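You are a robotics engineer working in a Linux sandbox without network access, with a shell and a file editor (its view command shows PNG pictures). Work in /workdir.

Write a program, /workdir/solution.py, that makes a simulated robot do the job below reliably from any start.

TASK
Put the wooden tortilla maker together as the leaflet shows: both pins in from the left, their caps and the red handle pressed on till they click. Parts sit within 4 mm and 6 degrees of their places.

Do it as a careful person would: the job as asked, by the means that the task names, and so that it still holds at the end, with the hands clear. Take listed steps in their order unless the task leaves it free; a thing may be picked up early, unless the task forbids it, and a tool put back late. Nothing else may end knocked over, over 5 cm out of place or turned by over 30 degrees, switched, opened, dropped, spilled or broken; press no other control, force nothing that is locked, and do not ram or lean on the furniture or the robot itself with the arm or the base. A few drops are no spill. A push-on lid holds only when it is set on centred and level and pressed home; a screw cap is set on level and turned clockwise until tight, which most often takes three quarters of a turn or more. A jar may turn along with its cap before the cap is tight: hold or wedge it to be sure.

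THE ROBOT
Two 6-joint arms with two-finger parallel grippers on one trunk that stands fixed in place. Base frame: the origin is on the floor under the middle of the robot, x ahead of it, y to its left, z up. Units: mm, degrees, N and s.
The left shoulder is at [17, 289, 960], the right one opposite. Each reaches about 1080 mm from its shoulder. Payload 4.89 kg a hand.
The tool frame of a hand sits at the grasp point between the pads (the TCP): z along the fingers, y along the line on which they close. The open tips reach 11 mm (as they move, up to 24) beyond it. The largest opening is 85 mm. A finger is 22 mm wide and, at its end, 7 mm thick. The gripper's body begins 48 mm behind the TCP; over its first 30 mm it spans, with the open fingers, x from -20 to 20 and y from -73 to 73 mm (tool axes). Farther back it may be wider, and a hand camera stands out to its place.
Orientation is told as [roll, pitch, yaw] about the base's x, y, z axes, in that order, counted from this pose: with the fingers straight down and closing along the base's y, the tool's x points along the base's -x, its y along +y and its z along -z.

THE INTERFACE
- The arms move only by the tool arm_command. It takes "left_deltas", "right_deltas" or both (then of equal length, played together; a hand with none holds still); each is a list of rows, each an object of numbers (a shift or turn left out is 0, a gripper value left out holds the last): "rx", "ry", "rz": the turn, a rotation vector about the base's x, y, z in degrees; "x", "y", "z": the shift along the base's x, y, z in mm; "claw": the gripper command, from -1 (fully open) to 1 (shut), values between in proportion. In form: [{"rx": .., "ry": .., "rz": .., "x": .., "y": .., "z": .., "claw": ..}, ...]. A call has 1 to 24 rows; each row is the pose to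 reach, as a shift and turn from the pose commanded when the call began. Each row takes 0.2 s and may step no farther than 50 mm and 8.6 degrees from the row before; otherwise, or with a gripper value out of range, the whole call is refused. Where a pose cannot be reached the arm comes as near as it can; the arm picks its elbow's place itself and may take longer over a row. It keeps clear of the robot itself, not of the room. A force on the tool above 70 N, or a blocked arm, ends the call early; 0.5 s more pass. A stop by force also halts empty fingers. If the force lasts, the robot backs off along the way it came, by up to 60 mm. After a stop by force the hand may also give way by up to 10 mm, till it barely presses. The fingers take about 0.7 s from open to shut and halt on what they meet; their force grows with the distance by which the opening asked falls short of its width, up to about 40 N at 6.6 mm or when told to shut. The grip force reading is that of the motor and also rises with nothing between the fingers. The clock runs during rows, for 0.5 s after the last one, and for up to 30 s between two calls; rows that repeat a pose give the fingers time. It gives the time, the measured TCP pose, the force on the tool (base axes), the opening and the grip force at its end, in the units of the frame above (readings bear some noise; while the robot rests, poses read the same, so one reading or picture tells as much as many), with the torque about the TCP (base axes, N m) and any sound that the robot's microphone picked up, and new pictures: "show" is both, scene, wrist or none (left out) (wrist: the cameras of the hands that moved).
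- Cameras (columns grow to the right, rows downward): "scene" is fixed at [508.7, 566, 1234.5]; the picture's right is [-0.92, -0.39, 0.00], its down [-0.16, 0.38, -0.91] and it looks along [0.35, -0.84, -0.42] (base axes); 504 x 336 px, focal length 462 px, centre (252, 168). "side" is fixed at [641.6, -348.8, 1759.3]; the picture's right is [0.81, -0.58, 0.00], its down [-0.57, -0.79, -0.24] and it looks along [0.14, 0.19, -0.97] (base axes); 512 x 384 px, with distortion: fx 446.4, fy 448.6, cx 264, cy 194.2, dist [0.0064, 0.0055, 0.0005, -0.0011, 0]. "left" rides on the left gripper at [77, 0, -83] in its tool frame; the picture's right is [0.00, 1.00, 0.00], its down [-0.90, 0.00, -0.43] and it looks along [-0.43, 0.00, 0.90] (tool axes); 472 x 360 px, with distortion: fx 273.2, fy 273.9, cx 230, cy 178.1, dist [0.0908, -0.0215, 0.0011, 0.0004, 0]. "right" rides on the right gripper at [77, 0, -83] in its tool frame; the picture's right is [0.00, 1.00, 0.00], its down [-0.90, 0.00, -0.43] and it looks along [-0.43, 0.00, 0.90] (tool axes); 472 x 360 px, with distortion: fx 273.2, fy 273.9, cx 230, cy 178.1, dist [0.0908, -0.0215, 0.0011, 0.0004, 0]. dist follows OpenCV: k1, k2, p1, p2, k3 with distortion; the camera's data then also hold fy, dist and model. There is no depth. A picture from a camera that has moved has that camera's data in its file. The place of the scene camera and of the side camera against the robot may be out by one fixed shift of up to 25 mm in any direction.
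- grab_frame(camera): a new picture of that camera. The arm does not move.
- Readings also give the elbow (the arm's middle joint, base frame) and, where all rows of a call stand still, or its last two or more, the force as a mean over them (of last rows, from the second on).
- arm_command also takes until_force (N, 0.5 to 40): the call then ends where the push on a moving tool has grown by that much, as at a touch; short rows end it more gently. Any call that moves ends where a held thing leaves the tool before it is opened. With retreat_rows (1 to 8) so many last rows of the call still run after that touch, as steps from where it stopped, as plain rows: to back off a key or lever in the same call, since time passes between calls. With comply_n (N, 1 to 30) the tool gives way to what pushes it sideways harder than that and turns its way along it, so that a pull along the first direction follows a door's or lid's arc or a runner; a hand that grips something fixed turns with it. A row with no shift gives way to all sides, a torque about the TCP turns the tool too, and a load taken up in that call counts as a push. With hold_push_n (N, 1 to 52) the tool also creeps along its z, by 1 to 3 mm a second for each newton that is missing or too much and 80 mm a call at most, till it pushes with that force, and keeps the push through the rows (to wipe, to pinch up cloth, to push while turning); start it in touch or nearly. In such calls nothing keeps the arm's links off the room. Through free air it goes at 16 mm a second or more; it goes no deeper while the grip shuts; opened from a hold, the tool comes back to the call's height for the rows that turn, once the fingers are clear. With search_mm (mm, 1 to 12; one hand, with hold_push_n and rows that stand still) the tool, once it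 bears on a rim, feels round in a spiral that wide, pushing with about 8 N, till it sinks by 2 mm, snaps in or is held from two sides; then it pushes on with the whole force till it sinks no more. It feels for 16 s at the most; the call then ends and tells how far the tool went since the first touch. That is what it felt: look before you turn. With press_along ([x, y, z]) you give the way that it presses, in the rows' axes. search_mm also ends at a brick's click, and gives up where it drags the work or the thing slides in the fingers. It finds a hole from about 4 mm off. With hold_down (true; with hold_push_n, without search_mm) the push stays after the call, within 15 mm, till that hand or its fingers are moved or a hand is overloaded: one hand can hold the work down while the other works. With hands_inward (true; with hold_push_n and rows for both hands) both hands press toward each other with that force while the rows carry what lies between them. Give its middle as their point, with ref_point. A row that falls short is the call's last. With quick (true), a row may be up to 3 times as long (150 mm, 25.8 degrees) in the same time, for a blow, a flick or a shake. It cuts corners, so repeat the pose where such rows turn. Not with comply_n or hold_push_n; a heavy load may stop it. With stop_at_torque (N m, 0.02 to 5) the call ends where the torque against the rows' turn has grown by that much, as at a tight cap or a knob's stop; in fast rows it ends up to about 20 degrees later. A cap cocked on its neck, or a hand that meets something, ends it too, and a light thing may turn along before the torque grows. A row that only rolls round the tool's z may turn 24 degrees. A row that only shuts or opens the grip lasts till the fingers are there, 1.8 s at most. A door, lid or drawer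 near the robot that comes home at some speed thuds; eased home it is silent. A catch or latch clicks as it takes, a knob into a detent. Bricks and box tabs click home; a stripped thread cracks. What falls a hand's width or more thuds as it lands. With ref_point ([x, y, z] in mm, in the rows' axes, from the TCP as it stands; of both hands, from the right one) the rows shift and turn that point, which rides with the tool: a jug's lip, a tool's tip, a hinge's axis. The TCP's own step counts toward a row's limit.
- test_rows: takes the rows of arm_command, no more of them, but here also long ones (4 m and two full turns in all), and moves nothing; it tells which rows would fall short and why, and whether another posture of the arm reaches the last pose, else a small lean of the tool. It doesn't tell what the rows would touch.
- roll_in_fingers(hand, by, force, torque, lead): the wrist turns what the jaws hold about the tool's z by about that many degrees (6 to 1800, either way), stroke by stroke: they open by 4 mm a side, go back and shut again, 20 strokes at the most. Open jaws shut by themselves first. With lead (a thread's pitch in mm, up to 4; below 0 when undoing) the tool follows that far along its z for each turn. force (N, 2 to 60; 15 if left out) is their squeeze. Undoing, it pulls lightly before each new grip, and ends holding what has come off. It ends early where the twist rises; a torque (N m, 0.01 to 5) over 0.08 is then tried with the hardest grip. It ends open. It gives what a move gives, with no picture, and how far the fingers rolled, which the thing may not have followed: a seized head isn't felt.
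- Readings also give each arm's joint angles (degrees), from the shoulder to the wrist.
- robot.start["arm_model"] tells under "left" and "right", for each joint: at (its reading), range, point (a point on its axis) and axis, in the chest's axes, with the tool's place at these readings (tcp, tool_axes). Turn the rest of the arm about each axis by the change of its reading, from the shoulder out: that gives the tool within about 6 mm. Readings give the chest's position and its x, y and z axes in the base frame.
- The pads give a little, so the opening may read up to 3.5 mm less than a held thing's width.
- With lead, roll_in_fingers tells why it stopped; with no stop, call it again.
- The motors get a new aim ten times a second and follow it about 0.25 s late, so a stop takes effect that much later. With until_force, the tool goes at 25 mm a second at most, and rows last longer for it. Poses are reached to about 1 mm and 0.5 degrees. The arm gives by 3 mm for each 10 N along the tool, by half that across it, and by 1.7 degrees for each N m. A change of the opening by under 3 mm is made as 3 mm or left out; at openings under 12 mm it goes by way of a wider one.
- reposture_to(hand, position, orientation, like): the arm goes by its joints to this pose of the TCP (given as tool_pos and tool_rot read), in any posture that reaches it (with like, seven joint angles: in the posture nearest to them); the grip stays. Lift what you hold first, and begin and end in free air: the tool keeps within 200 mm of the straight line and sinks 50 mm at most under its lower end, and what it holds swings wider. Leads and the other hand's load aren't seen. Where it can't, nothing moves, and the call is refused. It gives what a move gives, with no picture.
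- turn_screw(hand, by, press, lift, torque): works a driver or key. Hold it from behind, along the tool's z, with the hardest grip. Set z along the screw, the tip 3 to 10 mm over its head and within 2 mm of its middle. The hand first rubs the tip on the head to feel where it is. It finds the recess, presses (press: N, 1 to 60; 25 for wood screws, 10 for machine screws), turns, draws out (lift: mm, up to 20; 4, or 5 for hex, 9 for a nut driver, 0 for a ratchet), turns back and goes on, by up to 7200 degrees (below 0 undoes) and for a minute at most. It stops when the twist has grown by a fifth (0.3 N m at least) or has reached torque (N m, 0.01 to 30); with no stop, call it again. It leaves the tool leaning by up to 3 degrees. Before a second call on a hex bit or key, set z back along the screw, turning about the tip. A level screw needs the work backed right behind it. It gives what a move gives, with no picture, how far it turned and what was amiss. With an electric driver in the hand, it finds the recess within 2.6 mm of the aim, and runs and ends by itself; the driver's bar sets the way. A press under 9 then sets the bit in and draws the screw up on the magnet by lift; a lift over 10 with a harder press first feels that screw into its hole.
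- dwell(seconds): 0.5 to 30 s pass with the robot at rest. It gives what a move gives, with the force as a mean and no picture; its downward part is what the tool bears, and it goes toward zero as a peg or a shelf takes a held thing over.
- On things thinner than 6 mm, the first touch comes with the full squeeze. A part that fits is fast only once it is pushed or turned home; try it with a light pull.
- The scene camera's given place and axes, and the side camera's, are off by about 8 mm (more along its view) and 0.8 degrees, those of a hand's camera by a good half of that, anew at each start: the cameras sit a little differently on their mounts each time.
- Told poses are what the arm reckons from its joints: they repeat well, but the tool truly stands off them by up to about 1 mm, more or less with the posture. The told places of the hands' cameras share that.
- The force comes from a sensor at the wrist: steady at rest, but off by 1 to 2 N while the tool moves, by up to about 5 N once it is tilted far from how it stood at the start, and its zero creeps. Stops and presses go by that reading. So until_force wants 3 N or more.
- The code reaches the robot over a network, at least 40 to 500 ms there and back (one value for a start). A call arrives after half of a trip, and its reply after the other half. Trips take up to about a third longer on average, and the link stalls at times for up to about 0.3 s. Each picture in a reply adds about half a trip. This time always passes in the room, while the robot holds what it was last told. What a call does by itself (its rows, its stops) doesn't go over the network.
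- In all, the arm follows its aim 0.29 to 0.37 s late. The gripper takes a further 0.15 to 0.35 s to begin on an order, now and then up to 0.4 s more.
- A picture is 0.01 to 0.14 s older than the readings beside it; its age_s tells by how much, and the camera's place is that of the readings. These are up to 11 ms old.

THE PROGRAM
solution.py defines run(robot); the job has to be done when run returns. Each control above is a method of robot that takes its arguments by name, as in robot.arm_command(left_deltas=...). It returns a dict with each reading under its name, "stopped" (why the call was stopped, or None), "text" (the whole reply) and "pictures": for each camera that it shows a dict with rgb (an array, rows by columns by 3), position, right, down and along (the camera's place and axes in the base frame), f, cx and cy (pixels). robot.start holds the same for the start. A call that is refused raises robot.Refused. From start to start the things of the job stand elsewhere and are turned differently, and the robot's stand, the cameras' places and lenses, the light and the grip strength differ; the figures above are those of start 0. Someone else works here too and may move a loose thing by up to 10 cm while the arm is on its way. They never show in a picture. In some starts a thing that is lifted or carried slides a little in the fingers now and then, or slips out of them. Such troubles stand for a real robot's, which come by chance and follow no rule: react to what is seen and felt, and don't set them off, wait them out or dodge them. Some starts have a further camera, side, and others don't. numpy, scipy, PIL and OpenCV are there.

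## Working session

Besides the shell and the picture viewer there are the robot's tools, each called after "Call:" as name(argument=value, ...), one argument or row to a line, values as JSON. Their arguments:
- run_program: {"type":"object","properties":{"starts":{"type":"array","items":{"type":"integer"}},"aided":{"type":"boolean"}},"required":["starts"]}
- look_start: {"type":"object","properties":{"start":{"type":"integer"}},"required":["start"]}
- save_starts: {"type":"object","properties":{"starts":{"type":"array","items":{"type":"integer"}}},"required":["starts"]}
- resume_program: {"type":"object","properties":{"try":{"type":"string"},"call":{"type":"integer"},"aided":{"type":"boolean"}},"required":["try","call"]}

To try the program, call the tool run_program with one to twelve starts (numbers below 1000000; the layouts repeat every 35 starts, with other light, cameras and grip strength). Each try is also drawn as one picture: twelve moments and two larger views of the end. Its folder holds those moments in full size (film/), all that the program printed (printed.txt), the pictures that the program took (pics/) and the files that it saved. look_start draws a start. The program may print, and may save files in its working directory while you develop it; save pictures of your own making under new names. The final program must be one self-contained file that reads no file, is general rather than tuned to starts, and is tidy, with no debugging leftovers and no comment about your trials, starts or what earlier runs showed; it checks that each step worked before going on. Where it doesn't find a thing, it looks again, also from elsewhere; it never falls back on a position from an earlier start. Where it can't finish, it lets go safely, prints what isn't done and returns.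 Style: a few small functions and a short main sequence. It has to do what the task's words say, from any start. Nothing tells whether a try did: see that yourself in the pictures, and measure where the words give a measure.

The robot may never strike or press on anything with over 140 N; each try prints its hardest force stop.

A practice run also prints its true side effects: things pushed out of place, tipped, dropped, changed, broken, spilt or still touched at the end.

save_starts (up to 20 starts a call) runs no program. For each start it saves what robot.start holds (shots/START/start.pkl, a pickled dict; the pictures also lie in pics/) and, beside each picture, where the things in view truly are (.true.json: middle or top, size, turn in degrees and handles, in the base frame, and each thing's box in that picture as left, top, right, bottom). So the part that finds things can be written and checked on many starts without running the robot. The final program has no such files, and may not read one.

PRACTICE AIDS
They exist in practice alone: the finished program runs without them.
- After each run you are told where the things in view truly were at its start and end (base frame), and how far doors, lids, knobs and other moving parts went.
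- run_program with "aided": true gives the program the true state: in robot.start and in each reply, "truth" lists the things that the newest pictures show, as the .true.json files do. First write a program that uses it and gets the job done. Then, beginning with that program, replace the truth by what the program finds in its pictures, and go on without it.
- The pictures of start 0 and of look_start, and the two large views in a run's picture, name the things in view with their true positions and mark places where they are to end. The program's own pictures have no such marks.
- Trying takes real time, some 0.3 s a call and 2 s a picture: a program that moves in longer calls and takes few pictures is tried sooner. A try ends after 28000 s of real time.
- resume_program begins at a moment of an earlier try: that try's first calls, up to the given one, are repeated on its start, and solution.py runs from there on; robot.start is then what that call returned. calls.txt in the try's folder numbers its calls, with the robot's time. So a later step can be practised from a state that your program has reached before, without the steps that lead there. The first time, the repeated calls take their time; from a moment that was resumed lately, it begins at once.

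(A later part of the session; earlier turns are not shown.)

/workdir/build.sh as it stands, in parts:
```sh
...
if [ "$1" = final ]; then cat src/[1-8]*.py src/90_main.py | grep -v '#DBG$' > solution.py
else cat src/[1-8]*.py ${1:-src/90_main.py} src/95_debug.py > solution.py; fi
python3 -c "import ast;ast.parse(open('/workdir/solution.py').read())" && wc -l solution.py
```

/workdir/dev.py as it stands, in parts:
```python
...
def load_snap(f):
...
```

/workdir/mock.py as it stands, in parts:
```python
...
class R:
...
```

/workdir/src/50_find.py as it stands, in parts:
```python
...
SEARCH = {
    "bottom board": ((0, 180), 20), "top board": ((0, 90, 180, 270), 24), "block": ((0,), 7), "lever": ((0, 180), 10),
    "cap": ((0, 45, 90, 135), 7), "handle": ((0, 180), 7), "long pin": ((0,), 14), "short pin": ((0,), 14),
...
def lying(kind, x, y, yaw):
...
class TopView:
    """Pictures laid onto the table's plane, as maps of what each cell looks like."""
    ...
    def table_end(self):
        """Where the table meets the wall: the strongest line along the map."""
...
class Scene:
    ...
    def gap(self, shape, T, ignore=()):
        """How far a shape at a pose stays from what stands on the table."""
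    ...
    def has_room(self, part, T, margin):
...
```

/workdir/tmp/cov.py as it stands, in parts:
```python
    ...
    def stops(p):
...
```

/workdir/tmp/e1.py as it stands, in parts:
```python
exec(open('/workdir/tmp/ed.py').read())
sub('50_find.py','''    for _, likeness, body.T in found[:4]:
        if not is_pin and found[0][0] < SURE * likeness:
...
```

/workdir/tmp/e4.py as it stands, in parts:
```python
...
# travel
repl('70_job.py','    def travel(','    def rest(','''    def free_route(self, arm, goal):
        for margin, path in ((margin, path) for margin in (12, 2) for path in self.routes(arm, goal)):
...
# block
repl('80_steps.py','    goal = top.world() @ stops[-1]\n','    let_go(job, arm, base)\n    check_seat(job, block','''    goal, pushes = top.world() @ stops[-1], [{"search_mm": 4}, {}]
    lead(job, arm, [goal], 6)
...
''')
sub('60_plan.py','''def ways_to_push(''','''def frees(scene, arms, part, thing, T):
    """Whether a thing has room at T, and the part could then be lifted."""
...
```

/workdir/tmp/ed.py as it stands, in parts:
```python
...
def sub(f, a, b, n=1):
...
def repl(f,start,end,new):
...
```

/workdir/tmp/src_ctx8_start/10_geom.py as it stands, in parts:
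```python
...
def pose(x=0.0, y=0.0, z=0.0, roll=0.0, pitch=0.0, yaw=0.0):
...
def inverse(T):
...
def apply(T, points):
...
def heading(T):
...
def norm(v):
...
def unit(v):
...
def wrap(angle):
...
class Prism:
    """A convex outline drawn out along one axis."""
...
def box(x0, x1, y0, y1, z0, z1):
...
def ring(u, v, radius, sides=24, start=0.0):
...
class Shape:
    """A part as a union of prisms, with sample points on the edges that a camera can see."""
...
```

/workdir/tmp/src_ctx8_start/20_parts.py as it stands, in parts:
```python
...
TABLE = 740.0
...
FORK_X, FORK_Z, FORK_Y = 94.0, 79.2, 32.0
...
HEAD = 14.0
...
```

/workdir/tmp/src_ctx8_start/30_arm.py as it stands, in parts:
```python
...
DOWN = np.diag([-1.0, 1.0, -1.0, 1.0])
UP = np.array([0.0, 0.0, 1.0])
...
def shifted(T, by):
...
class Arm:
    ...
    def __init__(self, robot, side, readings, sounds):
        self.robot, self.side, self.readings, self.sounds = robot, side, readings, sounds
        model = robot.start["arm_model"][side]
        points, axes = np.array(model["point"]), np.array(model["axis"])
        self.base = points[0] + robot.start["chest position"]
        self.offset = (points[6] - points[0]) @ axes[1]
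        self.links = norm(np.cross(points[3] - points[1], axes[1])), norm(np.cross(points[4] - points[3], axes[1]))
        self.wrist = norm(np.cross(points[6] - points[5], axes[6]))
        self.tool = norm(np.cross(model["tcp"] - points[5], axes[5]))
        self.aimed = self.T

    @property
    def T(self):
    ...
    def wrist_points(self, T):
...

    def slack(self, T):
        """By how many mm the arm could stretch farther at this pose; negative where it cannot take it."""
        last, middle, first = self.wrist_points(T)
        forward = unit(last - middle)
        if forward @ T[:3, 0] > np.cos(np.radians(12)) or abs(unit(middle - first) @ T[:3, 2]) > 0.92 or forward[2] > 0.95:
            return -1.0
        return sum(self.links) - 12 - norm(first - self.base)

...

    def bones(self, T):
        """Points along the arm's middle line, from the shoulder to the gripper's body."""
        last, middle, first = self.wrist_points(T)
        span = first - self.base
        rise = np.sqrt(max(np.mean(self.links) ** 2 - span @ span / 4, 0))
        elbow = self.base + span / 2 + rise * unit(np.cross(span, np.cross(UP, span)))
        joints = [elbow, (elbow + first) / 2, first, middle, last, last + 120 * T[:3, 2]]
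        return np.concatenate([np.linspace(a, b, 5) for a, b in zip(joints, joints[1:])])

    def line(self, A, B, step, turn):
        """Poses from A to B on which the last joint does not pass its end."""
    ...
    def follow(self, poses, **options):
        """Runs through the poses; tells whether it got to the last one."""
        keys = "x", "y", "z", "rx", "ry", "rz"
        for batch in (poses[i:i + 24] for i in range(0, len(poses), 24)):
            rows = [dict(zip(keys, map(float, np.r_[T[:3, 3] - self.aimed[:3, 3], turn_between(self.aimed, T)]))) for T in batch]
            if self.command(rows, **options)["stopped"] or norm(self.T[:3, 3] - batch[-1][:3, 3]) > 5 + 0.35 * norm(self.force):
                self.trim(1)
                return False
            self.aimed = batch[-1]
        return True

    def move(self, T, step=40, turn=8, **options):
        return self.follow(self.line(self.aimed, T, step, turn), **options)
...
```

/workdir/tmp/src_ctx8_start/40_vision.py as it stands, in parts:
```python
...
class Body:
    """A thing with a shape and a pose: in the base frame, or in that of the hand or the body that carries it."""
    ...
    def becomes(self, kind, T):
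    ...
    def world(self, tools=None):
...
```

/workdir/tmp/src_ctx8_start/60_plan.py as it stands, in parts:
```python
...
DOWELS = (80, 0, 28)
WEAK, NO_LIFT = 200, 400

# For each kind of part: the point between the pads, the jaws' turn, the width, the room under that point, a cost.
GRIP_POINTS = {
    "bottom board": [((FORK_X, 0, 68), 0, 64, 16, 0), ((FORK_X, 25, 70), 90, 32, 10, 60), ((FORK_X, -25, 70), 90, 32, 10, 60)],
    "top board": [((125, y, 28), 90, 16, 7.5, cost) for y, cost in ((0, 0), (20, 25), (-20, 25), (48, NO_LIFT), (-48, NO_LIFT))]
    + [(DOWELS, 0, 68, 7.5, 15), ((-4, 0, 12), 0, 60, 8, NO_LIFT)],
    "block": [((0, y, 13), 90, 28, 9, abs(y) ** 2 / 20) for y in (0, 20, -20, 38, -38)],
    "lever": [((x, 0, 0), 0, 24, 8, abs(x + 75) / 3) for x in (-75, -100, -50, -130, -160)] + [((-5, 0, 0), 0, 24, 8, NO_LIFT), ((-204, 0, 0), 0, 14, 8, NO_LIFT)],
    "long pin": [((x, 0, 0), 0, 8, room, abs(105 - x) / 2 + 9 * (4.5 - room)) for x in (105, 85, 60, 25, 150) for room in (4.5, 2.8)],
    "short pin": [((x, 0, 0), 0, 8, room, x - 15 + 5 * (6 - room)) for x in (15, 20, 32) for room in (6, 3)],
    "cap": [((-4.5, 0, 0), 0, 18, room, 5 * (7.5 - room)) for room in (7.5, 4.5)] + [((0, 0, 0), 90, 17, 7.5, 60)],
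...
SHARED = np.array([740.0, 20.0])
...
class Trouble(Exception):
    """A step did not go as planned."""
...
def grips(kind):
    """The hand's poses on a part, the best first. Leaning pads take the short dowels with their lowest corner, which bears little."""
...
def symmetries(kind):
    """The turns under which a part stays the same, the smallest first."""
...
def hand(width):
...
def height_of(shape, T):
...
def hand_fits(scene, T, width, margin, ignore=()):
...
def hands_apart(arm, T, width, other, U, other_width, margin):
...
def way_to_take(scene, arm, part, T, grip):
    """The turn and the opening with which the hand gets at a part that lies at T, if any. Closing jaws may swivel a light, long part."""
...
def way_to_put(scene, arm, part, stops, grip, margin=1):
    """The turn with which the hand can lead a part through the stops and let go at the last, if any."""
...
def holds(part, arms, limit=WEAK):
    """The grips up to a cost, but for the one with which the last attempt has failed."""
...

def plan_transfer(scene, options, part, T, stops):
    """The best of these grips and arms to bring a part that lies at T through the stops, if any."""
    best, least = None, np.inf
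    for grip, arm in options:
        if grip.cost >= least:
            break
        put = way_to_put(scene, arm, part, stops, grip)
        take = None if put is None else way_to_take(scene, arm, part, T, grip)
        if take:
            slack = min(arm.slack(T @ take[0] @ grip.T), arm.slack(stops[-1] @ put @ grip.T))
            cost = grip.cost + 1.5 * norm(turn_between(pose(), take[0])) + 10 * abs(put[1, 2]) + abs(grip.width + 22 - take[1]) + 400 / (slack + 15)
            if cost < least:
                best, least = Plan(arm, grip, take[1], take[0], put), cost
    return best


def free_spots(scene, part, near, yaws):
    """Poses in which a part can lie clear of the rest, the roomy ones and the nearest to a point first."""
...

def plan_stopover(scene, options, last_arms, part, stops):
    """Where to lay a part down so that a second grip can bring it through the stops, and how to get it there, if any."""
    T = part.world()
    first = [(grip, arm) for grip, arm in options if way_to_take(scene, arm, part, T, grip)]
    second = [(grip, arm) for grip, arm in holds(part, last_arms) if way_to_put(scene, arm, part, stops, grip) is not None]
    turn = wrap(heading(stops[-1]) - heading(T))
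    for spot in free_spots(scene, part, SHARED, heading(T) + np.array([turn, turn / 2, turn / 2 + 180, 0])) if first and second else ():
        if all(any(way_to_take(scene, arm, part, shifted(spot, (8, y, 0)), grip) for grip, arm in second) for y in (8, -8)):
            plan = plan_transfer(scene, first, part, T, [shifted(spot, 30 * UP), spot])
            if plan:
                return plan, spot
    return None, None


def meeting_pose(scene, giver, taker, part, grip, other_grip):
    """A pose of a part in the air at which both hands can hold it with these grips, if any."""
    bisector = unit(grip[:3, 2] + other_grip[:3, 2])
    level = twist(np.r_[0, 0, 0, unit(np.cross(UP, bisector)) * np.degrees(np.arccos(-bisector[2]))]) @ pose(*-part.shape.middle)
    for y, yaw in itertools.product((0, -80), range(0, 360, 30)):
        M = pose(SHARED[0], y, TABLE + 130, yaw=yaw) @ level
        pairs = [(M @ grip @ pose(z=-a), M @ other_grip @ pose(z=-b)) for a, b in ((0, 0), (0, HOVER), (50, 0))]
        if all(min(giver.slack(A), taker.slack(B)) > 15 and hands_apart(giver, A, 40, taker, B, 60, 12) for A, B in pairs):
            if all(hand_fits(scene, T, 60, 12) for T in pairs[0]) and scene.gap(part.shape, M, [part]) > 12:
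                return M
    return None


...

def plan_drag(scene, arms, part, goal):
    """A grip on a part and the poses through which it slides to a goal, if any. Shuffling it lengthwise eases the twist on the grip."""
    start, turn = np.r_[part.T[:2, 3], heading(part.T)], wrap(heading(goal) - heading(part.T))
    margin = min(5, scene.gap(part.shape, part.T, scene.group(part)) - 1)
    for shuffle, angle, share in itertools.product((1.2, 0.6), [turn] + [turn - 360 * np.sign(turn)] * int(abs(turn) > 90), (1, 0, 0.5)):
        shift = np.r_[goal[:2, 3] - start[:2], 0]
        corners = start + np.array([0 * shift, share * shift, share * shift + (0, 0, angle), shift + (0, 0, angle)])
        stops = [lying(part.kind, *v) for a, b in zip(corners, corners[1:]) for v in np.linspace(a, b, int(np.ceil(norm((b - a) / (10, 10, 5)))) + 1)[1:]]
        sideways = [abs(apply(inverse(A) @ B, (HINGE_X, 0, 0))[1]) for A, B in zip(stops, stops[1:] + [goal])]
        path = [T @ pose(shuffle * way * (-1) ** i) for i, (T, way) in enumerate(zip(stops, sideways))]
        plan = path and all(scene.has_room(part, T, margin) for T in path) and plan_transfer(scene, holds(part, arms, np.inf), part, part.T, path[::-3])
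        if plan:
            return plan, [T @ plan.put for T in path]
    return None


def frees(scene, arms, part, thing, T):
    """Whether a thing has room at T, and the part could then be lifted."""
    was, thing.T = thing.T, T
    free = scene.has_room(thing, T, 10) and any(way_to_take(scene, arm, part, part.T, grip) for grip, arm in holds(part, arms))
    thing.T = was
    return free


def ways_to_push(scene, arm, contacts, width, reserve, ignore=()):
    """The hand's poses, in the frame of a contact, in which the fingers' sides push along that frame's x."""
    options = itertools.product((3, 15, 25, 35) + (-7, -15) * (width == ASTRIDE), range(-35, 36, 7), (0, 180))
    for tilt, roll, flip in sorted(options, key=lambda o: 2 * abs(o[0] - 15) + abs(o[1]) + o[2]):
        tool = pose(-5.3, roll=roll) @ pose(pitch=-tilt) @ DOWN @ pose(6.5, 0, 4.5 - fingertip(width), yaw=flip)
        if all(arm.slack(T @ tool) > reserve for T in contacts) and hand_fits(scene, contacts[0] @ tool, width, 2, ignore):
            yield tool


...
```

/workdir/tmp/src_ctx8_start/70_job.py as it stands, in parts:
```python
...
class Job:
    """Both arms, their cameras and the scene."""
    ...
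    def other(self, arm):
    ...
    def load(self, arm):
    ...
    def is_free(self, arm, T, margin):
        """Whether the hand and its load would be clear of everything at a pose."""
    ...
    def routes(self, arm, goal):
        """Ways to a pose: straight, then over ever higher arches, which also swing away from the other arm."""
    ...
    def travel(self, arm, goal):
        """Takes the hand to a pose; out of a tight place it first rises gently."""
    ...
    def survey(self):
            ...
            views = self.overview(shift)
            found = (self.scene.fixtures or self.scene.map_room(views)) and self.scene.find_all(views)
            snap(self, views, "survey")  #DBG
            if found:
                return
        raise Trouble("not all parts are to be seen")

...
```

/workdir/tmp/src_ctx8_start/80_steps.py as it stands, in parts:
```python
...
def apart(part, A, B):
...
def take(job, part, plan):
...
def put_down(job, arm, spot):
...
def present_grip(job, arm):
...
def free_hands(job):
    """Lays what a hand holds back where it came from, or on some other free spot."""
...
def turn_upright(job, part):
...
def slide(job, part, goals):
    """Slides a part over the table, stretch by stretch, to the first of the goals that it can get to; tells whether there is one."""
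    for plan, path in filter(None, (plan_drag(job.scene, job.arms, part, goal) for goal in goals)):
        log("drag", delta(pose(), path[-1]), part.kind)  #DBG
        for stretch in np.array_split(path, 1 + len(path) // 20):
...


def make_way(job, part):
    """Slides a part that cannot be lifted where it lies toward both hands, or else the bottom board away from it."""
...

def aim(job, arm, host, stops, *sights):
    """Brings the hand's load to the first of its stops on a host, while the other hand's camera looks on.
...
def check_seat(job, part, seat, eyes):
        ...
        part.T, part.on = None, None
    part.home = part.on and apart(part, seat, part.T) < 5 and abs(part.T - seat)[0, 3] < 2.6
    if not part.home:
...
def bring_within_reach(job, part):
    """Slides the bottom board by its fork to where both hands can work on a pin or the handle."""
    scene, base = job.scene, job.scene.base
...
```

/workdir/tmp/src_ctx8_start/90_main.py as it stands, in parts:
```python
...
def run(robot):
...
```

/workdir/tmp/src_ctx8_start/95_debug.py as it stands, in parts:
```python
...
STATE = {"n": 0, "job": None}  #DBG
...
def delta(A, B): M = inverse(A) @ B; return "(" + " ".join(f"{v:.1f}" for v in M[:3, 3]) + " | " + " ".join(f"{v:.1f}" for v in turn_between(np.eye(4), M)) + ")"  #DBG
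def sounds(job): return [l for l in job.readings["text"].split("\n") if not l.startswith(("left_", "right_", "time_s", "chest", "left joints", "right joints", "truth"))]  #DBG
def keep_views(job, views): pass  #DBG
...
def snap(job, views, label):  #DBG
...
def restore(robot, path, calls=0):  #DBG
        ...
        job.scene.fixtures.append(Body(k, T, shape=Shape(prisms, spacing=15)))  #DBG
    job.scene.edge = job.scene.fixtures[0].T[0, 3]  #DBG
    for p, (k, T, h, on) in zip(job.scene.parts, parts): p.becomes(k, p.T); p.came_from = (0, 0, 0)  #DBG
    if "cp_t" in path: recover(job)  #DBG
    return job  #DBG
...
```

```bash
cd /workdir && cat > tmp/e2.py <<'EOF'
exec(open('/workdir/tmp/ed.py').read())
sub('30_arm.py','''        self.aimed = self.T

''','''        self.aimed, self.wall = self.T, -np.inf

''')
repl('30_arm.py','    def slack(self, T):','    def bones(','''    def wall_gap(self, T):
        return min(point[1] for point in self.wrist_points(T)) - self.wall - 60

    def slack(self, T):
        """How many mm the arm has to spare at this pose, in its reach and to the wall; negative where it cannot take the pose."""
        last, middle, first = self.wrist_points(T)
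        forward = unit(last - middle)
        if forward @ T[:3, 0] > np.cos(np.radians(12)) or abs(unit(middle - first) @ T[:3, 2]) > 0.92 or forward[2] > 0.95:
            return -1.0
        return min(sum(self.links) - 12 - norm(first - self.base), self.wall_gap(T))

    def within_reach(self, T):
        T = shifted(T, (0, -1.5 * min(self.wall_gap(T) - 1, 0), 0))
        return shifted(T, 1.2 * min(self.slack(T) - 1, 0) * unit((T[:3, 3] - self.base) * [1, 1, 0]))

''')
sub('70_job.py','''            return False
        return hand_fits(self.scene, T, arm.width, margin) and hands_apart(arm, T, arm.width, other, other.T, other.width, margin / 2)
''','''            return False
        if arm.wall_gap(T) < margin - 12:
            return False
        return hand_fits(self.scene, T, arm.width, margin) and hands_apart(arm, T, arm.width, other, other.T, other.width, margin / 2)
''')
sub('70_job.py','''            snap(self, views, "survey")  #DBG
            if found:
''','''            snap(self, views, "survey")  #DBG
            if found:
                self.right.wall = self.scene.wall
''')
repl('60_plan.py','def plan_stopover(','def meeting_pose(','''def plan_stopover(scene, options, last_arms, part, stops):
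    """How and where to lay a part down so that a second grip can bring it through the stops, if there is a way."""
    T = part.world()
    first = [(grip, arm) for grip, arm in options if way_to_take(scene, arm, part, T, grip)]
    second = first and [(grip, arm) for grip, arm in holds(part, last_arms) if way_to_put(scene, arm, part, stops, grip) is not None]
    turn = wrap(heading(stops[-1]) - heading(T))
    for spot in free_spots(scene, part, SHARED, heading(T) + np.array([turn, turn / 2, turn / 2 + 180, 0])) if second else ():
        if all(any(way_to_take(scene, arm, part, shifted(spot, (8, y, 0)), grip) for grip, arm in second) for y in (8, -8)):
            plan = plan_transfer(scene, first, part, T, [shifted(spot, 30 * UP), spot])
            if plan:
                return plan, spot
    return None


def way_onto(host, stops):
    return [shifted(host.world() @ stops[0], 40 * UP)] + [host.world() @ T for T in stops]


def plan_fetch(scene, arms, last_arms, part, host, stops, limit):
    """How to take a part, with grips up to a cost, to its stops on a host, and where to lay it down between two grips; if there is a way."""
    way = way_onto(host, stops)
    plan = plan_transfer(scene, holds(part, last_arms, limit), part, part.world(), way)
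    return (plan, None) if plan else plan_stopover(scene, holds(part, arms, limit), last_arms, part, way)


''')
repl('60_plan.py','def frees(','def ways_to_push(','''def would_help(scene, thing, T, planner):
    """Whether a thing has room at T, and the planner then finds a way."""
    was, thing.T = thing.T, T
    helps = scene.has_room(thing, T, 10) and planner()
    thing.T = was
    return helps


''')
repl('80_steps.py','def make_way(','def aim(','''def make_way(job, part, planner):
    """Slides a part, or else the bottom board, so that the planner finds a way, at best toward both hands; tells whether it can."""
    for thing in [part] * (not part.on) + [job.scene.base]:
        goals = [shifted(thing.T, np.r_[shift, 0]) for radius in (30, 55, 80, 110) for shift in ring(0, 0, radius, 12)]
        goals.sort(key=lambda T: norm(apply(T, thing.shape.middle)[:2] - SHARED) + (thing is not part) * norm((T - thing.T)[:3, 3]))
        if slide(job, thing, (T for T in goals if would_help(job.scene, thing, T, planner))):
            return True
    return False


def pick_up(job, part, host, stops, arms):
    """Takes a part for its way onto a host, or does what must come before that. A weak grip is the last resort."""
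    for limit in (WEAK, NO_LIFT):
        planner = functools.partial(plan_fetch, job.scene, job.arms, arms, part, host, stops, limit)
        plan, spot = planner() or (None, None)
        if plan:
            take(job, part, plan)
        if spot is not None:
            put_down(job, plan.arm, spot @ plan.put)
        if plan or make_way(job, part, planner):
            return
    raise Trouble(f"there is no way to take the {part.name} to its place")


def fetch(job, part, host, stops, arms):
    """Brings a part over its stops on a host, in two grips if need be; returns the arm and the stops as the part will pass them."""
    if part.kind != part.name:
        turn_upright(job, part)
    for _ in range(6):
        way = way_onto(host, stops)
        for arm in filter(job.load, arms):
            put = way_to_put(job.scene, arm, part, way, present_grip(job, arm), 0)
            if put is not None:
                job.travel(arm, way[0] @ put @ inverse(part.T))
                return arm, [T @ put for T in stops]
        free_hands(job)
        pick_up(job, part, host, stops, arms)
    raise Trouble(f"the {part.name} does not get nearer to its place")


''')
sub('95_debug.py','''    job.scene.edge = job.scene.fixtures[0].T[0, 3]  #DBG
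''','''    job.scene.edge = job.scene.fixtures[0].T[0, 3]  #DBG
    job.scene.wall = job.right.wall = next((b.T[1, 3] for b in job.scene.fixtures if b.kind == "wall"), -772.5)  #DBG
''')
sub('95_debug.py','"right joints", "truth")','"right joints", "truth", "stops so far")')
EOF
python3 tmp/e2.py && cat > tmp/scenes.py <<'EOF'
# one surveyed scene per layout and start -> tmp/scenes.pkl
exec(open('/workdir/dev.py').read())
import os
try: out=pickle.load(open('tmp/scenes.pkl','rb'))
except Exception: out={}
for f in sorted(glob.glob('runs/0[2-9]*_start*/cp_1.pkl')):
    d=os.path.dirname(f);n=int(d.split('start')[1])
    if n in out or not os.path.exists(d+'/s001_survey.pkl') or d<'runs/021': continue
    parts,mounts,fix,model=pickle.load(open(f,'rb'))
    if fix[0][0]!='floor' or any(p[1] is None for p in parts): continue
    edge=fix[0][1][0,3]
    try: V=load_snap(d+'/s001_survey.pkl')[0]
    except Exception as e: print(d,e);continue
    out[n]=(parts,[x for x in fix if x[0]!='wall'],float(TopView(V,(edge+20,-950),(edge+200,-700)).table_end()))
pickle.dump(out,open('tmp/scenes.pkl','wb'));print(sorted(out),set(range(35))-{n%35 for n in out})
EOF
python3 tmp/scenes.py && cat > mock2.py <<'EOF'
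# kinematic dry run on surveyed scenes; mock2.py HALF SEED [starts]; seed>0 moves one random thing before each step
import sys;A=[a for a in sys.argv[1:] if a[0]!='-'];__name__='x'
exec(open('/workdir/mock.py').read())
import signal
SC=pickle.load(open('tmp/scenes.pkl','rb'))
def setup2(n):
    job=STATE['job']=Job(R(n%35));S=job.scene;parts,fix,wall=SC[n]
    for p,e in zip(S.parts,parts): p.becomes(e[0],e[1])
    for k,T,pr in fix:
        prisms=[Prism.__new__(Prism) for _ in pr]
        for p,v in zip(prisms,pr): vars(p).update(v)
        S.fixtures.append(Body(k,T,shape=Shape(prisms,spacing=15)))
    S.edge=S.fixtures[0].T[0,3];S.wall=job.right.wall=wall
    S.fixtures.append(Body("wall", pose(0, wall, TABLE), shape=Shape([box(300, 1300, -50, 0, 0, 600)], spacing=200)))
    return job
_attempt=attempt
def attempt(job,step,*parts):
    S=job.scene
    if int(A[1]) and parts and rng.random()<0.5:
        p=parts[0] if not parts[0].on else next(c for c in S.parts if c.name=='cap' and not c.on)
        if rng.random()<0.25: p=S.base
        for _ in range(60):
            r,w=rng.uniform(30,100),rng.uniform(0,6.28);m=p.shape.middle
            T=shifted(p.T@pose(*m,yaw=rng.uniform(-20,20))@pose(*-m),(r*np.cos(w),r*np.sin(w),0));T=lying(p.kind,*T[:2,3],heading(T))
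            if S.has_room(p,T,8): p.T=T;L.append(f'<{p.kind}{apply(T,m)[:2].round().astype(int)}>');break
    return _attempt(job,step,*parts)
_log=log
def log(*a):
    _log(*a)
    if a[0]=='drag': L[-1]='drag:'+a[2][:2]
    if a[0]=='plan' and sys._getframe(2).f_code.co_name=='take' and sys._getframe(1).f_locals['plan'].grip.cost>=WEAK: L.append('WEAK')
def boom(*a): raise TimeoutError('/'.join(f.name for f in traceback.extract_stack()[4:10]))
signal.signal(signal.SIGALRM,boom)
_print=print
for n in [int(a) for a in A[2:]] or sorted(SC)[int(A[0])::2]:
    rng=np.random.default_rng([n,int(A[1])]);job=setup2(n);L.clear();t0=time.time();signal.alarm(150)
    print=_print if V else lambda *a,**k:L.append(' '.join(a)[:70]) if 'put together' not in a[0] else None
    try: STATE['restore']=lambda r:job;run(job.robot)
    except TimeoutError as e: L.append(f'TIMEOUT {e}')
    signal.alarm(0);print=_print
    print(n,f'{time.time()-t0:.0f}s',*[k for k,_ in itertools.groupby(L)],flush=True)
EOF
cat > mk2.sh <<'EOF'
export OMP_NUM_THREADS=1 OPENBLAS_NUM_THREADS=1
python3 mock2.py 0 $1 > tmp/m0_$1.txt 2>&1 &
python3 mock2.py 1 $1 > tmp/m1_$1.txt 2>&1
wait
cat tmp/m0_$1.txt tmp/m1_$1.txt | sort -n | grep -E "${2:-TROUBLE|TIMEOUT|REACH|WEAK|Error|Stopped}" | cut -c1-${3:-330}
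cat tmp/m0_$1.txt tmp/m1_$1.txt | wc -l
EOF
bash mk2.sh 0 "TROUBLE|TIMEOUT|REACH|WEAK|Error|Stopped|NOVIEW|^[0-9]+ [2-9][0-9]s|drag:to"
```

```text
[37, 38, 39, 43, 45, 46, 47, 48, 51, 52, 54, 56, 57, 58, 59, 60, 61, 62, 63, 64, 65, 66, 67, 68, 69, 70, 71, 72, 73, 74, 75, 76, 77, 85] {9, 18, 20, 14}
47 7s drag:to toR loL caR blR drag:bo boR leR shR shL caR haR
51 7s drag:to toR loL caR blR drag:bo boR leR shR shL caR haR
60 8s drag:to toR loL caR blR drag:bo boR leR shR shL caR haR
61 9s toR NOVIEW drag:bo boR loL caR blR drag:bo boR leR shR shL caR haR
63 7s drag:to toR loL caR blR drag:bo boR leR shR shL caR haR
65 8s drag:to toR loL caR blR drag:bo boR leR shR shL caR haR
76 7s drag:to toR loL caR blR drag:bo boR leR shR shL caR haR
34
```

```bash
cd /workdir; grep -h "^71\|^76" tmp/m?_0.txt; bash mk2.sh 1; bash mk2.sh 2
```

```text
71 7s toR loL caR blR drag:bo boR leR shR shL caR haR
76 7s drag:to toR loL caR blR drag:bo boR leR shR shL caR haR
38 96s <top board[920 -14]> toL toR <bottom board[ 929 -126]> loL caR blR drag:bo boR <lever[ 940 -387]> leR shR shL <bottom board[ 938 -101]> TROUBLE there is no room to work on the bottom board Stopped because there is no room to work on the bottom board. Not done
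45 21s toL toR <long pin[ 753 -295]> loL caR <bottom board[ 945 -280]> blR <short pin[1039 -489]> drag:bo boR <lever[ 893 -400]> leR <short pin[1053 -439]> shR TROUBLE the right arm has no free way shR TROUBLE the right arm has no free way shR shL <cap[ 924 -485]> caR <handle[ 710 -503]> haR
63 150s <top board[944  70]> toL toR <long pin[ 773 -215]> loL <cap[ 928 -484]> caR <bottom board[ 942 -186]> blR drag:bo boR leR <short pin[1079 -442]> TIMEOUT insert_pin/fetch/pick_up/make_way/slide/<genexpr>
64 111s toR loL caR <block[753 -40]> blR <short pin[1067 -459]> drag:bo boR leR shR shL <bottom board[ 899 -155]> TROUBLE there is no room to work on the bottom board Stopped because there is no room to work on the bottom board. Not done
65 150s drag:to toR loL caR <block[ 852 -144]> blR <short pin[1069 -494]> drag:bo boR <bottom board[ 871 -139]> leR TIMEOUT insert_pin/fetch/pick_up/make_way/slide/<genexpr>
67 150s toR drag:bo boR loL caR <block[755 -38]> blR <short pin[1107 -587]> drag:bo boR <lever[ 938 -350]> leR TROUBLE there is no way to take the short pin to its place TIMEOUT insert_pin/fetch/pick_up/make_way/slide/<genexpr>
72 86s toL toR loL <bottom board[ 961 -188]> caR <block[800  44]> blR <short pin[1016 -420]> TROUBLE there is no room to work on the bottom board Stopped because there is no room to work on the bottom board. Not done
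34
Still running in the background as job /tmp/bash_jobs.1000/4eddff7bc3f1 (pid 9174).
```

```bash
cd /workdir && for d in runs/02[5-9]_start* runs/030_start*; do awk -v d=${d#runs/} '/CHECKPOINT [0-9] /{s=$3} /TROUBLE/{ $1="";$2=""; $NF=""; if(n++<3) o=o " |" s ":" $0} END{if(o) print d, o}' $d/log.txt; done | sed 's/  */ /g; s/ the / /g' | cut -c1-200
```

```text
025_start37 |0: fingers met something at top board |0: there is no way to take top board to its place |0: there is no way to take top board to its place 
025_start41 |5: lever does not sit right |5: lever does not sit right |5: lever does not sit right 
025_start42 |5: lever does not sit right |5: lever does not sit right |5: lever does not sit right 
025_start44 |0: fingers met something at top board |6: short pin is no longer where it was 
025_start55 |0: right arm was stopped on its way |0: fingers met something at top board |0: fingers met something at top board 
025_start61 |1: bottom board is no longer where it was |1: bottom board is no longer where it was |1: bottom board is no longer where it was 
026_start37 |6: right arm was stopped on its way |7: short pin does not go into its place |7: short pin does not go into its place 
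026_start39 |7: short pin is no longer where it was 
026_start45 |4: block is no longer where it was 
026_start46 |1: right arm was stopped on its way 
026_start48 |7: short pin is no longer where it was |7: short pin is no longer where it was 
026_start61 |1: right arm was stopped on its way |2: bottom board did not slide all way 
026_start67 |2: long pin has slipped in fingers |2: long pin has slipped in fingers |2: long pin has slipped in fingers 
027_start37 |6: lever is no longer where it was 
028_start52 |6: lever is no longer where it was |7: short pin is no longer where it was 
028_start56 |2: long pin does not come to rest |2: there is no room to lay long pin down |2: there is no room to lay long pin down 
028_start59 |4: right arm was stopped on its way 
028_start60 |1: top board does not come to rest |1: top board does not come to rest 
029_start56 |1: bottom board is no longer where it was |1: left arm has no free way |6: right arm was stopped on its way 
029_start63 |9: right hand cannot get at work |9: right hand cannot get at work |9: right hand cannot get at work 
029_start65 |1: there is no way to take top board to its place |7: there is no way to take short pin to its place 
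029_start66 |1: bottom board is no longer where it was 
029_start68 |1: left arm was stopped on its way |1: bottom board is no longer where it was 
029_start76 |4: block does not go onto its dowels |4: right arm has no free way |4: right arm has no free way 
030_start63 |1: bottom board is no longer where it was 
030_start71 |1: right arm was stopped on its way |1: fingers missed top board |1: right arm was stopped on its way 
030_start73 |1: bottom board is no longer where it was |1: bottom board is no longer where it was 
030_start74 |6: lever does not sit right 
030_start76 |1: there is no way to take top board to its place |1: there is no way to take top board to its place |1: fingers missed top board 
030_start85 |1: left arm was stopped on its way 
```

```bash
cd /workdir; tail -n +9 /tmp/bash_jobs.1000/4eddff7bc3f1/stdout; for n in 85 74 73; do echo == $n; grep -B7 -A3 TROUBLE runs/030_start$n/log.txt | cut -c1-230; done; grep -h "\] search" runs/030*/log.txt
```

```text
72 86s toL toR loL <bottom board[ 961 -188]> caR <block[800  44]> blR <short pin[1016 -420]> TROUBLE there is no room to work on the bottom board Stopped because there is no room to work on the bottom board. Not done
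34
63 28s drag:to toR <long pin[801 -70]> loL <cap[ 804 -360]> caR <bottom board[ 970 -132]> blR <short pin[ 983 -521]> TROUBLE there is no room to work on the bottom board Stopped because there is no room to work on the bottom board. Not done
71 79s toR <bottom board[ 888 -175]> loL <bottom board[ 909 -103]> drag:bo boR caR <bottom board[ 943 -109]> blR <short pin[ 933 -518]> TROUBLE there is no room to work on the bottom board Stopped because there is no room to work on the bottom board. Not done
34
== 85
[38] found long pin 0.62 (array([727., -91.]), -91)
[38] found short pin 0.38 (array([ 957., -428.]), -62)
[38] CHECKPOINT 1 18
[38] plan top board left (79.7 0.0 40.1 | 0.0 -20.0 0.0) 85 [0. 0. 0.] [0. 0. 0.]
[64] hover top board 0.72 (0.3 0.5 0.0 | 0.0 0.0 0.0)
[71] gripped 68.0 [-0.13  0.15 -0.2 ] 30.1 (0.1 0.2 0.2 | -0.0 -0.0 -0.0)
[74]   ! left ['stopped in row 8 (left hand): the held thing left the tool; the commanded pose is now the measured one']
[74] TROUBLE the left arm was stopped on its way 25
[74] CHECKPOINT t25 25
[117] found bottom board 0.54 (array([ 906., -215.]), -160)
[117] found top board 0.49 (array([839.,  25.]), -7)
== 74
[374]   locate lever 0.69 (0.1 0.0 0.3 | -0.0 -0.0 -0.0) 0.61 (0.4 0.3 2.1 | 0.4 -1.5 -0.0)
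[374] aim (-0.4 -0.3 0.0 | 0.0 -0.1 -0.0)
[375] lead (-0.4 -0.3 0.0 | 0.0 -0.1 -0.0) [-0.8  0.1  0. ] 23.9
[389] lead (-0.5 0.1 1.1 | -0.2 0.5 0.0) [-2.2 -0.5  4.7] 23.9
[393]   base (0.1 -0.1 0.0 | 0.0 0.0 -0.0) [0.75 0.67]
[393]   locate lever 0.67 (0.7 0.4 0.0 | 0.0 0.0 -0.1) 0.68 (0.7 0.3 -0.4 | -1.9 1.4 0.2)
[393] CHECK lever 0.68 (0.7 0.3 -0.4 | -1.9 1.4 0.2)
[393] TROUBLE the lever does not sit right 161
[393] CHECKPOINT t161 161
[431] found bottom board 0.44 (array([ 832., -139.]), -1)
[431] found handle 0.7 (array([ 872., -512.]), 83)
== 73
[96]   ! right ['stopped in row 12 (right hand): UF']
[96] lead (0.7 -0.1 2.3 | -0.2 0.2 0.1) [ 1.1  1.6 -3.1] 18.0
[99] plan top board right (80.0 0.0 37.3 | 0.0 0.0 0.0) 85 [0. 0. 0.] [0. 0. 0.]
[107] hover top board 0.75 (-0.7 1.0 0.0 | 0.0 0.0 0.1)
[115] gripped 68.0 [-0.16  0.47  0.43] 31.6 (0.1 -0.2 0.2 | 0.0 0.0 -0.0)
[119] vantage left 0.0 40 35 0
[125]   base (5.6 4.1 0.0 | 0.0 0.0 -1.8) [0.01 0.14]
[125] TROUBLE the bottom board is no longer where it was 40
[125] CHECKPOINT t40 40
[127] vantage left -7.5 40 70 0
[136] vantage left -7.5 40 0 90
[142] seek (-14.6 -92.1 0.0 | 0.0 0.0 91.9)
[153]   base (1.7 4.6 0.0 | 0.0 0.0 2.7) [0.21]
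[153] TROUBLE the bottom board is no longer where it was 49
[153] CHECKPOINT t49 49
[155] vantage left -15.0 40 0 -90
[161] vantage left -15.0 40 35 90
[474] search 1 (-0.1 0.1 4.8 | -0.0 -0.2 -0.1) [-1.32 -0.9   1.  ]
[481] search 0 (-2.1 -1.5 0.4 | 0.3 -0.4 0.1) [-1.05 -0.82  6.98]
[399] search 1 (0.0 -0.3 0.2 | -0.1 -0.2 0.1) [-0.7   0.25  1.54]
[319] search 1 (-0.2 1.0 14.3 | 0.1 -0.1 0.3) [-2.29  1.39  8.69]
[321] search 0 (-0.6 1.0 0.5 | -0.2 -1.2 -0.7) [-0.42  0.15  5.93]
[308] search 1 (0.4 0.4 15.0 | 0.1 -0.1 -0.0) [-1.83  0.01  7.2 ]
[312] search 0 (0.1 -1.5 -0.3 | -0.5 -0.3 -0.1) [-1.18 -0.09  6.95]
[343] search 1 (0.2 -0.4 9.1 | -0.1 0.0 -0.1) [-0.62 -0.92  3.31]
[349] search 0 (-0.8 0.3 0.6 | -0.2 -0.4 0.8) [-0.77 -1.21  6.84]
```

```bash
cd /workdir && for d in runs/02[5-9]_start* runs/030_start*; do awk -v d=${d#runs/} '/\] drag /{dr=1} /\] plan /{p=$0; isd=dr; dr=0; sub(/^[^ ]* plan /,"",p); sub(/\[.*/,"",p)} /\] gripped/{ if(!isd){ if(last) print last; g=$0; sub(/.*\] /,"",g); sub(/ .*/,"",g); last=p " " g " " d} } /left the tool/{last=last " DROP"} END{if(last) print last}' $d/log.txt; done > tmp/gr.txt; grep DROP tmp/gr.txt; grep "^top" tmp/gr.txt | sed 's/left \|right //; s/-0\.0/0.0/g; s/) .*/)/' | sort | uniq -c; python3 tr.py runs/030_start74/s0*_lever.pkl | tail -30 | cut -c1-200
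```

```text
top board right (125.0 0.0 44.5 | 0.0 0.0 90.0) 38  40.6 025_start55 DROP
top board right (125.0 -20.0 44.5 | 0.0 0.0 90.0) 38  26.0 025_start61 DROP DROP
long pin left (101.3 0.0 21.0 | 0.0 -10.0 0.0) 30  26.0 025_start61 DROP
lever right (-75.0 0.0 15.7 | 0.0 0.0 0.0) 46  23.4 026_start37 DROP
top board right (80.1 0.0 39.0 | 0.0 -10.0 0.0) 85  24.8 026_start46 DROP
top board right (125.0 -20.0 44.5 | 0.0 0.0 90.0) 38  25.9 026_start61 DROP
top board right (125.0 0.0 44.5 | 0.0 0.0 90.0) 38  26.0 026_start61 DROP
block right (0.0 0.0 27.5 | 0.0 0.0 90.0) 50  34.2 028_start59 DROP
lever right (-75.0 0.0 15.7 | 0.0 0.0 0.0) 46  26.8 029_start56 DROP
top board right (79.7 0.0 40.1 | 0.0 -20.0 0.0) 85  40.9 030_start76 DROP
top board left (79.7 0.0 40.1 | 0.0 -20.0 0.0) 85  30.1 030_start85 DROP
      4 top board (125.0 -10.8 46.8 | 23.5 -23.5 87.8)
      3 top board (125.0 -15.1 45.9 | 31.3 -31.3 86.0)
      2 top board (125.0 -20.0 44.5 | 0.0 0.0 90.0)
      2 top board (125.0 -23.2 46.0 | 7.9 -7.9 89.8)
      9 top board (125.0 -3.2 46.0 | 7.9 -7.9 89.8)
      2 top board (125.0 -35.1 45.9 | 31.3 31.3 -86.0)
      5 top board (125.0 -6.8 46.8 | 15.7 -15.7 89.0)
      4 top board (125.0 0.0 44.5 | 0.0 0.0 90.0)
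      2 top board (125.0 10.8 46.8 | -23.5 23.5 87.8)
      3 top board (125.0 3.2 46.0 | -7.9 7.9 89.8)
      1 top board (125.0 35.1 45.9 | -31.3 31.3 86.0)
      6 top board (125.0 6.8 46.8 | -15.7 15.7 89.0)
      1 top board (77.3 0.0 40.5 | -61.6 0.0 169.1)
      2 top board (77.3 0.0 40.5 | 0.0 -40.0 0.0)
      7 top board (78.7 0.0 40.6 | 0.0 -30.0 0.0)
     16 top board (79.7 0.0 40.1 | 0.0 -20.0 0.0)
      2 top board (80.0 0.0 37.3 | 0.0 0.0 0.0)
      6 top board (80.1 0.0 39.0 | 0.0 -10.0 0.0)
      1 top board (82.7 0.0 40.5 | 0.0 40.0 0.0)
s022_lever bottom board true [832.0, -138.0, 788.0] yaw -91.0 tilt 0 err [-0.3 -1.2  1.6] h -0.7 | lever* true [826.0, -138.0, 893.0] yaw -90.0 tilt 90 err [ 0.5 -0.3  1.7] h -0.3
s023_lever bottom board true [832.0, -138.0, 788.0] yaw -91.0 tilt 0 err [-0.4 -1.3  1.6] h -0.7 | lever* true [826.0, -140.0, 851.0] yaw -91.0 tilt 91 err [-0.1  0.5  1.7] h -0.8
s024_lever bottom board true [832.0, -139.0, 788.0] yaw -91.0 tilt 0 err [-0.3 -0.4  1.6] h -0.8 | lever true [826.0, -139.0, 819.0] yaw -91.0 tilt 90 err [ 1.1 -0.3  2.3] h -0.7
s026_lever bottom board true [832.0, -139.0, 788.0] yaw -91.0 tilt 0 err [-0.4 -0.4  1.6] h -0.5 | lever true [826.0, -139.0, 819.0] yaw -91.0 tilt 90 err [ 1.  -0.2  2.3] h -0.8
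s028_lever bottom board true [832.0, -139.0, 788.0] yaw -91.0 tilt 0 err [-0.3 -0.4  1.6] h -0.9 | lever* true [825.0, -140.0, 890.0] yaw -90.0 tilt 92 err [ 0.6 -0.   2.4] h -0.7
s029_lever bottom board true [832.0, -139.0, 788.0] yaw -91.0 tilt 0 err [-0.2 -0.6  1.6] h -0.9 | lever* true [826.0, -140.0, 851.0] yaw -91.0 tilt 91 err [ 0.5  0.6 -0.4] h -0.5
s030_lever bottom board true [832.0, -139.0, 788.0] yaw -91.0 tilt 0 err [-0.3 -0.6  1.6] h -0.9 | lever* true [826.0, -139.0, 853.0] yaw -91.0 tilt 89 err [ 0.7 -0.  -0.7] h -1.1
s031_lever bottom board true [832.0, -139.0, 788.0] yaw -91.0 tilt 0 err [-0.2 -1.   1.6] h -1.0 | lever true [827.0, -140.0, 819.0] yaw -91.0 tilt 90 err [ 0.1 -0.1  0.2] h -1.0
s042_lever bottom board true [833.0, -140.0, 788.0] yaw -92.0 tilt 0 err [-0.2  0.6  1.6] h -1.6 | lever true [827.0, -140.0, 819.0] yaw -91.0 tilt 90 err [ 0.9 -0.2  0.3] h -1.4 | handle* true [676.0
s044_lever bottom board true [833.0, -140.0, 788.0] yaw -92.0 tilt 0 err [-0.2  0.7  1.6] h -1.7 | lever true [827.0, -140.0, 819.0] yaw -91.0 tilt 90 err [ 0.8 -0.4  0.3] h -1.5 | handle* true [677.0
```

```bash
cd /workdir && cat > tmp/t2.py <<'EOF'
import sys;sys.argv=['x','0','0']
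src=open('/workdir/mock2.py').read();exec(src[:src.index('_attempt=attempt')])
for n,(x,y) in ((63,(1079,-442)),(65,(1069,-494)),(67,(1107,-587))):
    job=setup2(n);S=job.scene;p=S.parts[8];print(n,apply(p.T,p.shape.middle),heading(p.T),[(f.kind,f.T[:2,3],heading(f.T)) for f in S.fixtures if f.kind=='leaflet'])
    for q in S.parts[1:8]: q.T=None
    for yaw in range(-180,180,30):
        p.T=lying(p.kind,*apply(pose(x,y,yaw=yaw),-p.shape.middle)[:2],yaw)
        ok=[g for g,a in holds(p,job.arms,np.inf) if way_to_take(S,a,p,p.T,g)]
        sl=max(job.right.slack(p.T@t@g.T) for g in grips(p.kind) for t in symmetries(p.kind)[:7])
        print(yaw,len(ok),round(sl),end=' | ')
    print()
EOF
python3 tmp/t2.py
```

```text
63 [1033.38 -474.29  746.86] -104.20605399202134 [('leaflet', array([1130., -175.]), -3.0000000000000004)]
-180 19 54 | -150 23 58 | -120 2 24 | -90 0 -17 | -60 18 22 | -30 21 59 | 0 18 51 | 30 22 59 | 60 20 25 | 90 0 -17 | 120 12 19 | 150 24 57 | 
65 [ 982.07 -512.03  746.86] -87.75248555771361 [('leaflet', array([1125., -290.]), -2.0)]
-180 20 61 | -150 16 65 | -120 14 26 | -90 0 -8 | -60 12 35 | -30 22 68 | 0 23 59 | 30 18 66 | 60 6 27 | 90 0 -9 | 120 8 31 | 150 21 66 | 
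67 [1036.84 -518.8   746.86] -65.77316878576248 [('leaflet', array([1110., -285.]), 1.0)]
-180 3 14 | -150 2 12 | -120 0 -32 | -90 0 -54 | -60 0 -6 | -30 5 19 | 0 6 12 | 30 1 13 | 60 0 -33 | 90 0 -54 | 120 0 -9 | 150 3 18 | 
```

```bash
cd /workdir && cat > tmp/t2.py <<'EOF'
import sys;sys.argv=['x','0','0']
src=open('/workdir/mock2.py').read();exec(src[:src.index('_attempt=attempt')])
for n,(x,y) in ((63,(1079,-442)),):
    job=setup2(n);S=job.scene;p=S.parts[8];yaw=-90
    for q in S.parts[1:8]: q.T=None
    p.T=lying(p.kind,*apply(pose(x,y,yaw=yaw),-p.shape.middle)[:2],yaw)
    for g in grips(p.kind):
        c=pose(*apply(g.T,(0,0,20)))
        for w in (20,-20,40,-40):
            t=c@pose(yaw=w)@inverse(c);tool=p.T@t@g.T
            if job.right.slack(tool)>15: print(delta(pose(),g.T@DOWN),w,round(job.right.slack(tool)),round(job.right.slack(shifted(tool,30*UP))),S.has_room(p,p.T@t,2),[round(height_of(hand(o),tool),1) for o in (36,50)],round(S.gap(hand(36),tool,[p])))
    print(p.name,p.on,[way_to_take(S,a,p,p.T,g) is not None for g,a in holds(p,job.arms,np.inf)].count(True))
EOF
python3 tmp/t2.py | tail -12
```

```text
short pin None 0
```

```bash
cd /workdir && cat > tmp/e3.py <<'EOF'
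exec(open('/workdir/tmp/ed.py').read())
sub('50_find.py','"bottom board": ((0, 180), 20)','"bottom board": ((0, 180, 90, 270), 20)')
sub('60_plan.py','WEAK, NO_LIFT = 200, 400','WEAK, NO_LIFT, BY_BLOCK = 200, 400, 600')
sub('60_plan.py','''((FORK_X, -25, 70), 90, 32, 10, 60)],
''','''((FORK_X, -25, 70), 90, 32, 10, 60)]
    + [((-20, y, 58), 90, 28, 9, BY_BLOCK + abs(y)) for y in (0, 38, -38)],
''')
sub('60_plan.py','for room in (4.5, 2.8)],','for room in (4.5, 2.8)] + [BY_HEAD],')
sub('60_plan.py','for room in (6, 3)],','for room in (6, 3)] + [BY_HEAD],')
sub('60_plan.py','''GRIP_POINTS = {
''','''BY_HEAD = (-HEAD / 2, 0, 7), 90, HEAD, 2, NO_LIFT
GRIP_POINTS = {
''')
sub('60_plan.py','''def plan_transfer(''','''def at_hand(scene, options, part):
    return [(grip, arm) for grip, arm in options if way_to_take(scene, arm, part, part.world(), grip)]


def plan_transfer(''')
sub('60_plan.py','''    T = part.world()
    first = [(grip, arm) for grip, arm in options if way_to_take(scene, arm, part, T, grip)]
''','''    T, first = part.world(), at_hand(scene, options, part)
''')
sub('60_plan.py','def plan_drag(scene, arms, part, goal):\n    """A grip on a part and','def plan_drag(scene, options, part, goal):\n    """The best of these grips on a part and')
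sub('60_plan.py','plan_transfer(scene, holds(part, arms, np.inf), part, part.T, path[::-3])','plan_transfer(scene, options, part, part.T, path[::-3])')
sub('80_steps.py','''    for plan, path in filter(None, (plan_drag(job.scene, job.arms, part, goal) for goal in goals)):
''','''    block_is_on = any(other.name == "block" and other.home for other in job.scene.parts)
    options = at_hand(job.scene, holds(part, job.arms, np.inf if block_is_on else BY_BLOCK), part)
    for plan, path in filter(None, (plan_drag(job.scene, options, part, goal) for goal in goals)) if options else ():
''')
sub('80_steps.py','apart(part, seat, part.T) < 5 and abs(part.T - seat)[0, 3] < 2.6','apart(part, seat, part.T) < 8 and (abs(part.T - seat)[:3, 3] < (2.6, 5, 3.5)).all()')
sub('80_steps.py','Slides the bottom board by its fork to where','Slides the bottom board to where')
EOF
python3 tmp/e3.py && export OMP_NUM_THREADS=1 OPENBLAS_NUM_THREADS=1 && (python3 mock2.py 0 1 38 45 63 64 65 67 72 > tmp/o1.txt & python3 mock2.py 0 2 63 71; wait; cat tmp/o1.txt) | cut -c1-400
```

```text
63 8s drag:to toR <long pin[801 -70]> loL <cap[ 804 -360]> caR <bottom board[ 970 -132]> blR <short pin[ 983 -521]> drag:bo boR leR shR shL caR haR
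71 8s toR <bottom board[ 888 -175]> loL <bottom board[ 909 -103]> drag:bo boR caR <bottom board[ 943 -109]> blR <short pin[ 933 -518]> drag:bo boR leR shR shL <cap[ 909 -423]> caR haR
38 7s <top board[920 -14]> toL toR <bottom board[ 929 -126]> loL caR blR drag:bo boR <lever[ 940 -387]> leR shR shL <bottom board[ 938 -101]> drag:bo boR caR haR
45 21s toL toR <long pin[ 753 -295]> loL caR <bottom board[ 945 -280]> blR <short pin[1039 -489]> drag:bo boR <lever[ 893 -400]> leR <short pin[1053 -439]> shR TROUBLE the right arm has no free way shR TROUBLE the right arm has no free way shR shL <cap[ 924 -485]> caR <handle[ 710 -503]> haR
63 9s <top board[944  70]> toL toR <long pin[ 773 -215]> loL <cap[ 928 -484]> caR <bottom board[ 942 -186]> blR drag:bo boR leR <short pin[1079 -442]> drag:sh shR shL <cap[ 863 -423]> caR haR
64 8s toR loL caR <block[753 -40]> blR <short pin[1067 -459]> drag:bo boR leR shR shL <bottom board[ 899 -155]> drag:bo boR caR haR
65 10s drag:to toR loL caR <block[ 852 -144]> blR <short pin[1069 -494]> drag:bo boR <bottom board[ 871 -139]> leR drag:sh shR shL <cap[ 707 -452]> caR haR
67 11s toR drag:bo boR loL caR <block[755 -38]> blR <short pin[1107 -587]> drag:bo boR <lever[ 938 -350]> leR drag:sh shR shL <cap[ 921 -547]> caR haR
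72 7s toL toR loL <bottom board[ 961 -188]> caR <block[800  44]> blR <short pin[1016 -420]> drag:bo boR <lever[ 847 -314]> leR shR shL <cap[ 779 -401]> caR <handle[ 709 -534]> haR
```

```bash
cd /workdir && cat > tmp/t3.py <<'EOF'
import sys;sys.argv=['x','0','1','45']
src=open('/workdir/mock2.py').read();k=src.index('for n in [int(a) for a in A[2:]]');exec(src[:k])
_fr=Job.free_route
def fr(s,arm,goal):
    p=_fr(s,arm,goal)
    if not p:
        _print('FAIL',[f.name for f in traceback.extract_stack()[-5:-1]],delta(pose(),arm.T@DOWN),delta(pose(),goal@DOWN),arm.slack(arm.T),arm.wall_gap(arm.T))
        for path in s.routes(arm,goal):
            steps=[T for A_,B in zip([arm.T]+path,path) for T in arm.line(A_,B,12,4)]
            bad=[T for T in steps if not s.is_free(arm,T,-1)]
            _print(len(steps),len(bad),[(T[:3,3].round(),round(arm.wall_gap(T)),round(arm.slack(T))) for T in bad[:1]])
    return p
Job.free_route=fr
exec(src[k:])
EOF
python3 tmp/t3.py | head -14 | cut -c1-250
```

```text
FAIL ['fetch', 'pick_up', 'put_down', 'travel'] (1043.8 -457.9 768.1 | 19.3 -39.5 42.8) (705.7 3.1 797.7 | 27.2 -40.3 83.4) 18.57364156017161 85.62075140379511
64 33 [(array([ 892., -250.,  798.]), 250, 156)]
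69 22 [(array([ 858., -204.,  823.]), 286, 180)]
75 7 [(array([ 858., -204.,  858.]), 286, 179)]
87 2 [(array([706.,   3., 834.]), 451, 249)]
99 2 [(array([706.,   3., 833.]), 451, 249)]
90 33 [(array([ 824., -278.,  798.]), 222, 213)]
95 24 [(array([ 801., -248.,  823.]), 246, 231)]
101 7 [(array([ 773., -209.,  858.]), 275, 248)]
112 2 [(array([706.,   3., 834.]), 451, 249)]
123 2 [(array([706.,   3., 833.]), 451, 249)]
FAIL ['fetch', 'pick_up', 'put_down', 'travel'] (1043.8 -457.9 808.1 | 19.3 -39.5 42.8) (705.7 3.1 797.7 | 27.2 -40.3 83.4) 20.001396412205395 85.62075140379511
62 32 [(array([ 886., -243.,  808.]), 256, 161)]
67 20 [(array([ 863., -212.,  833.]), 280, 176)]
```

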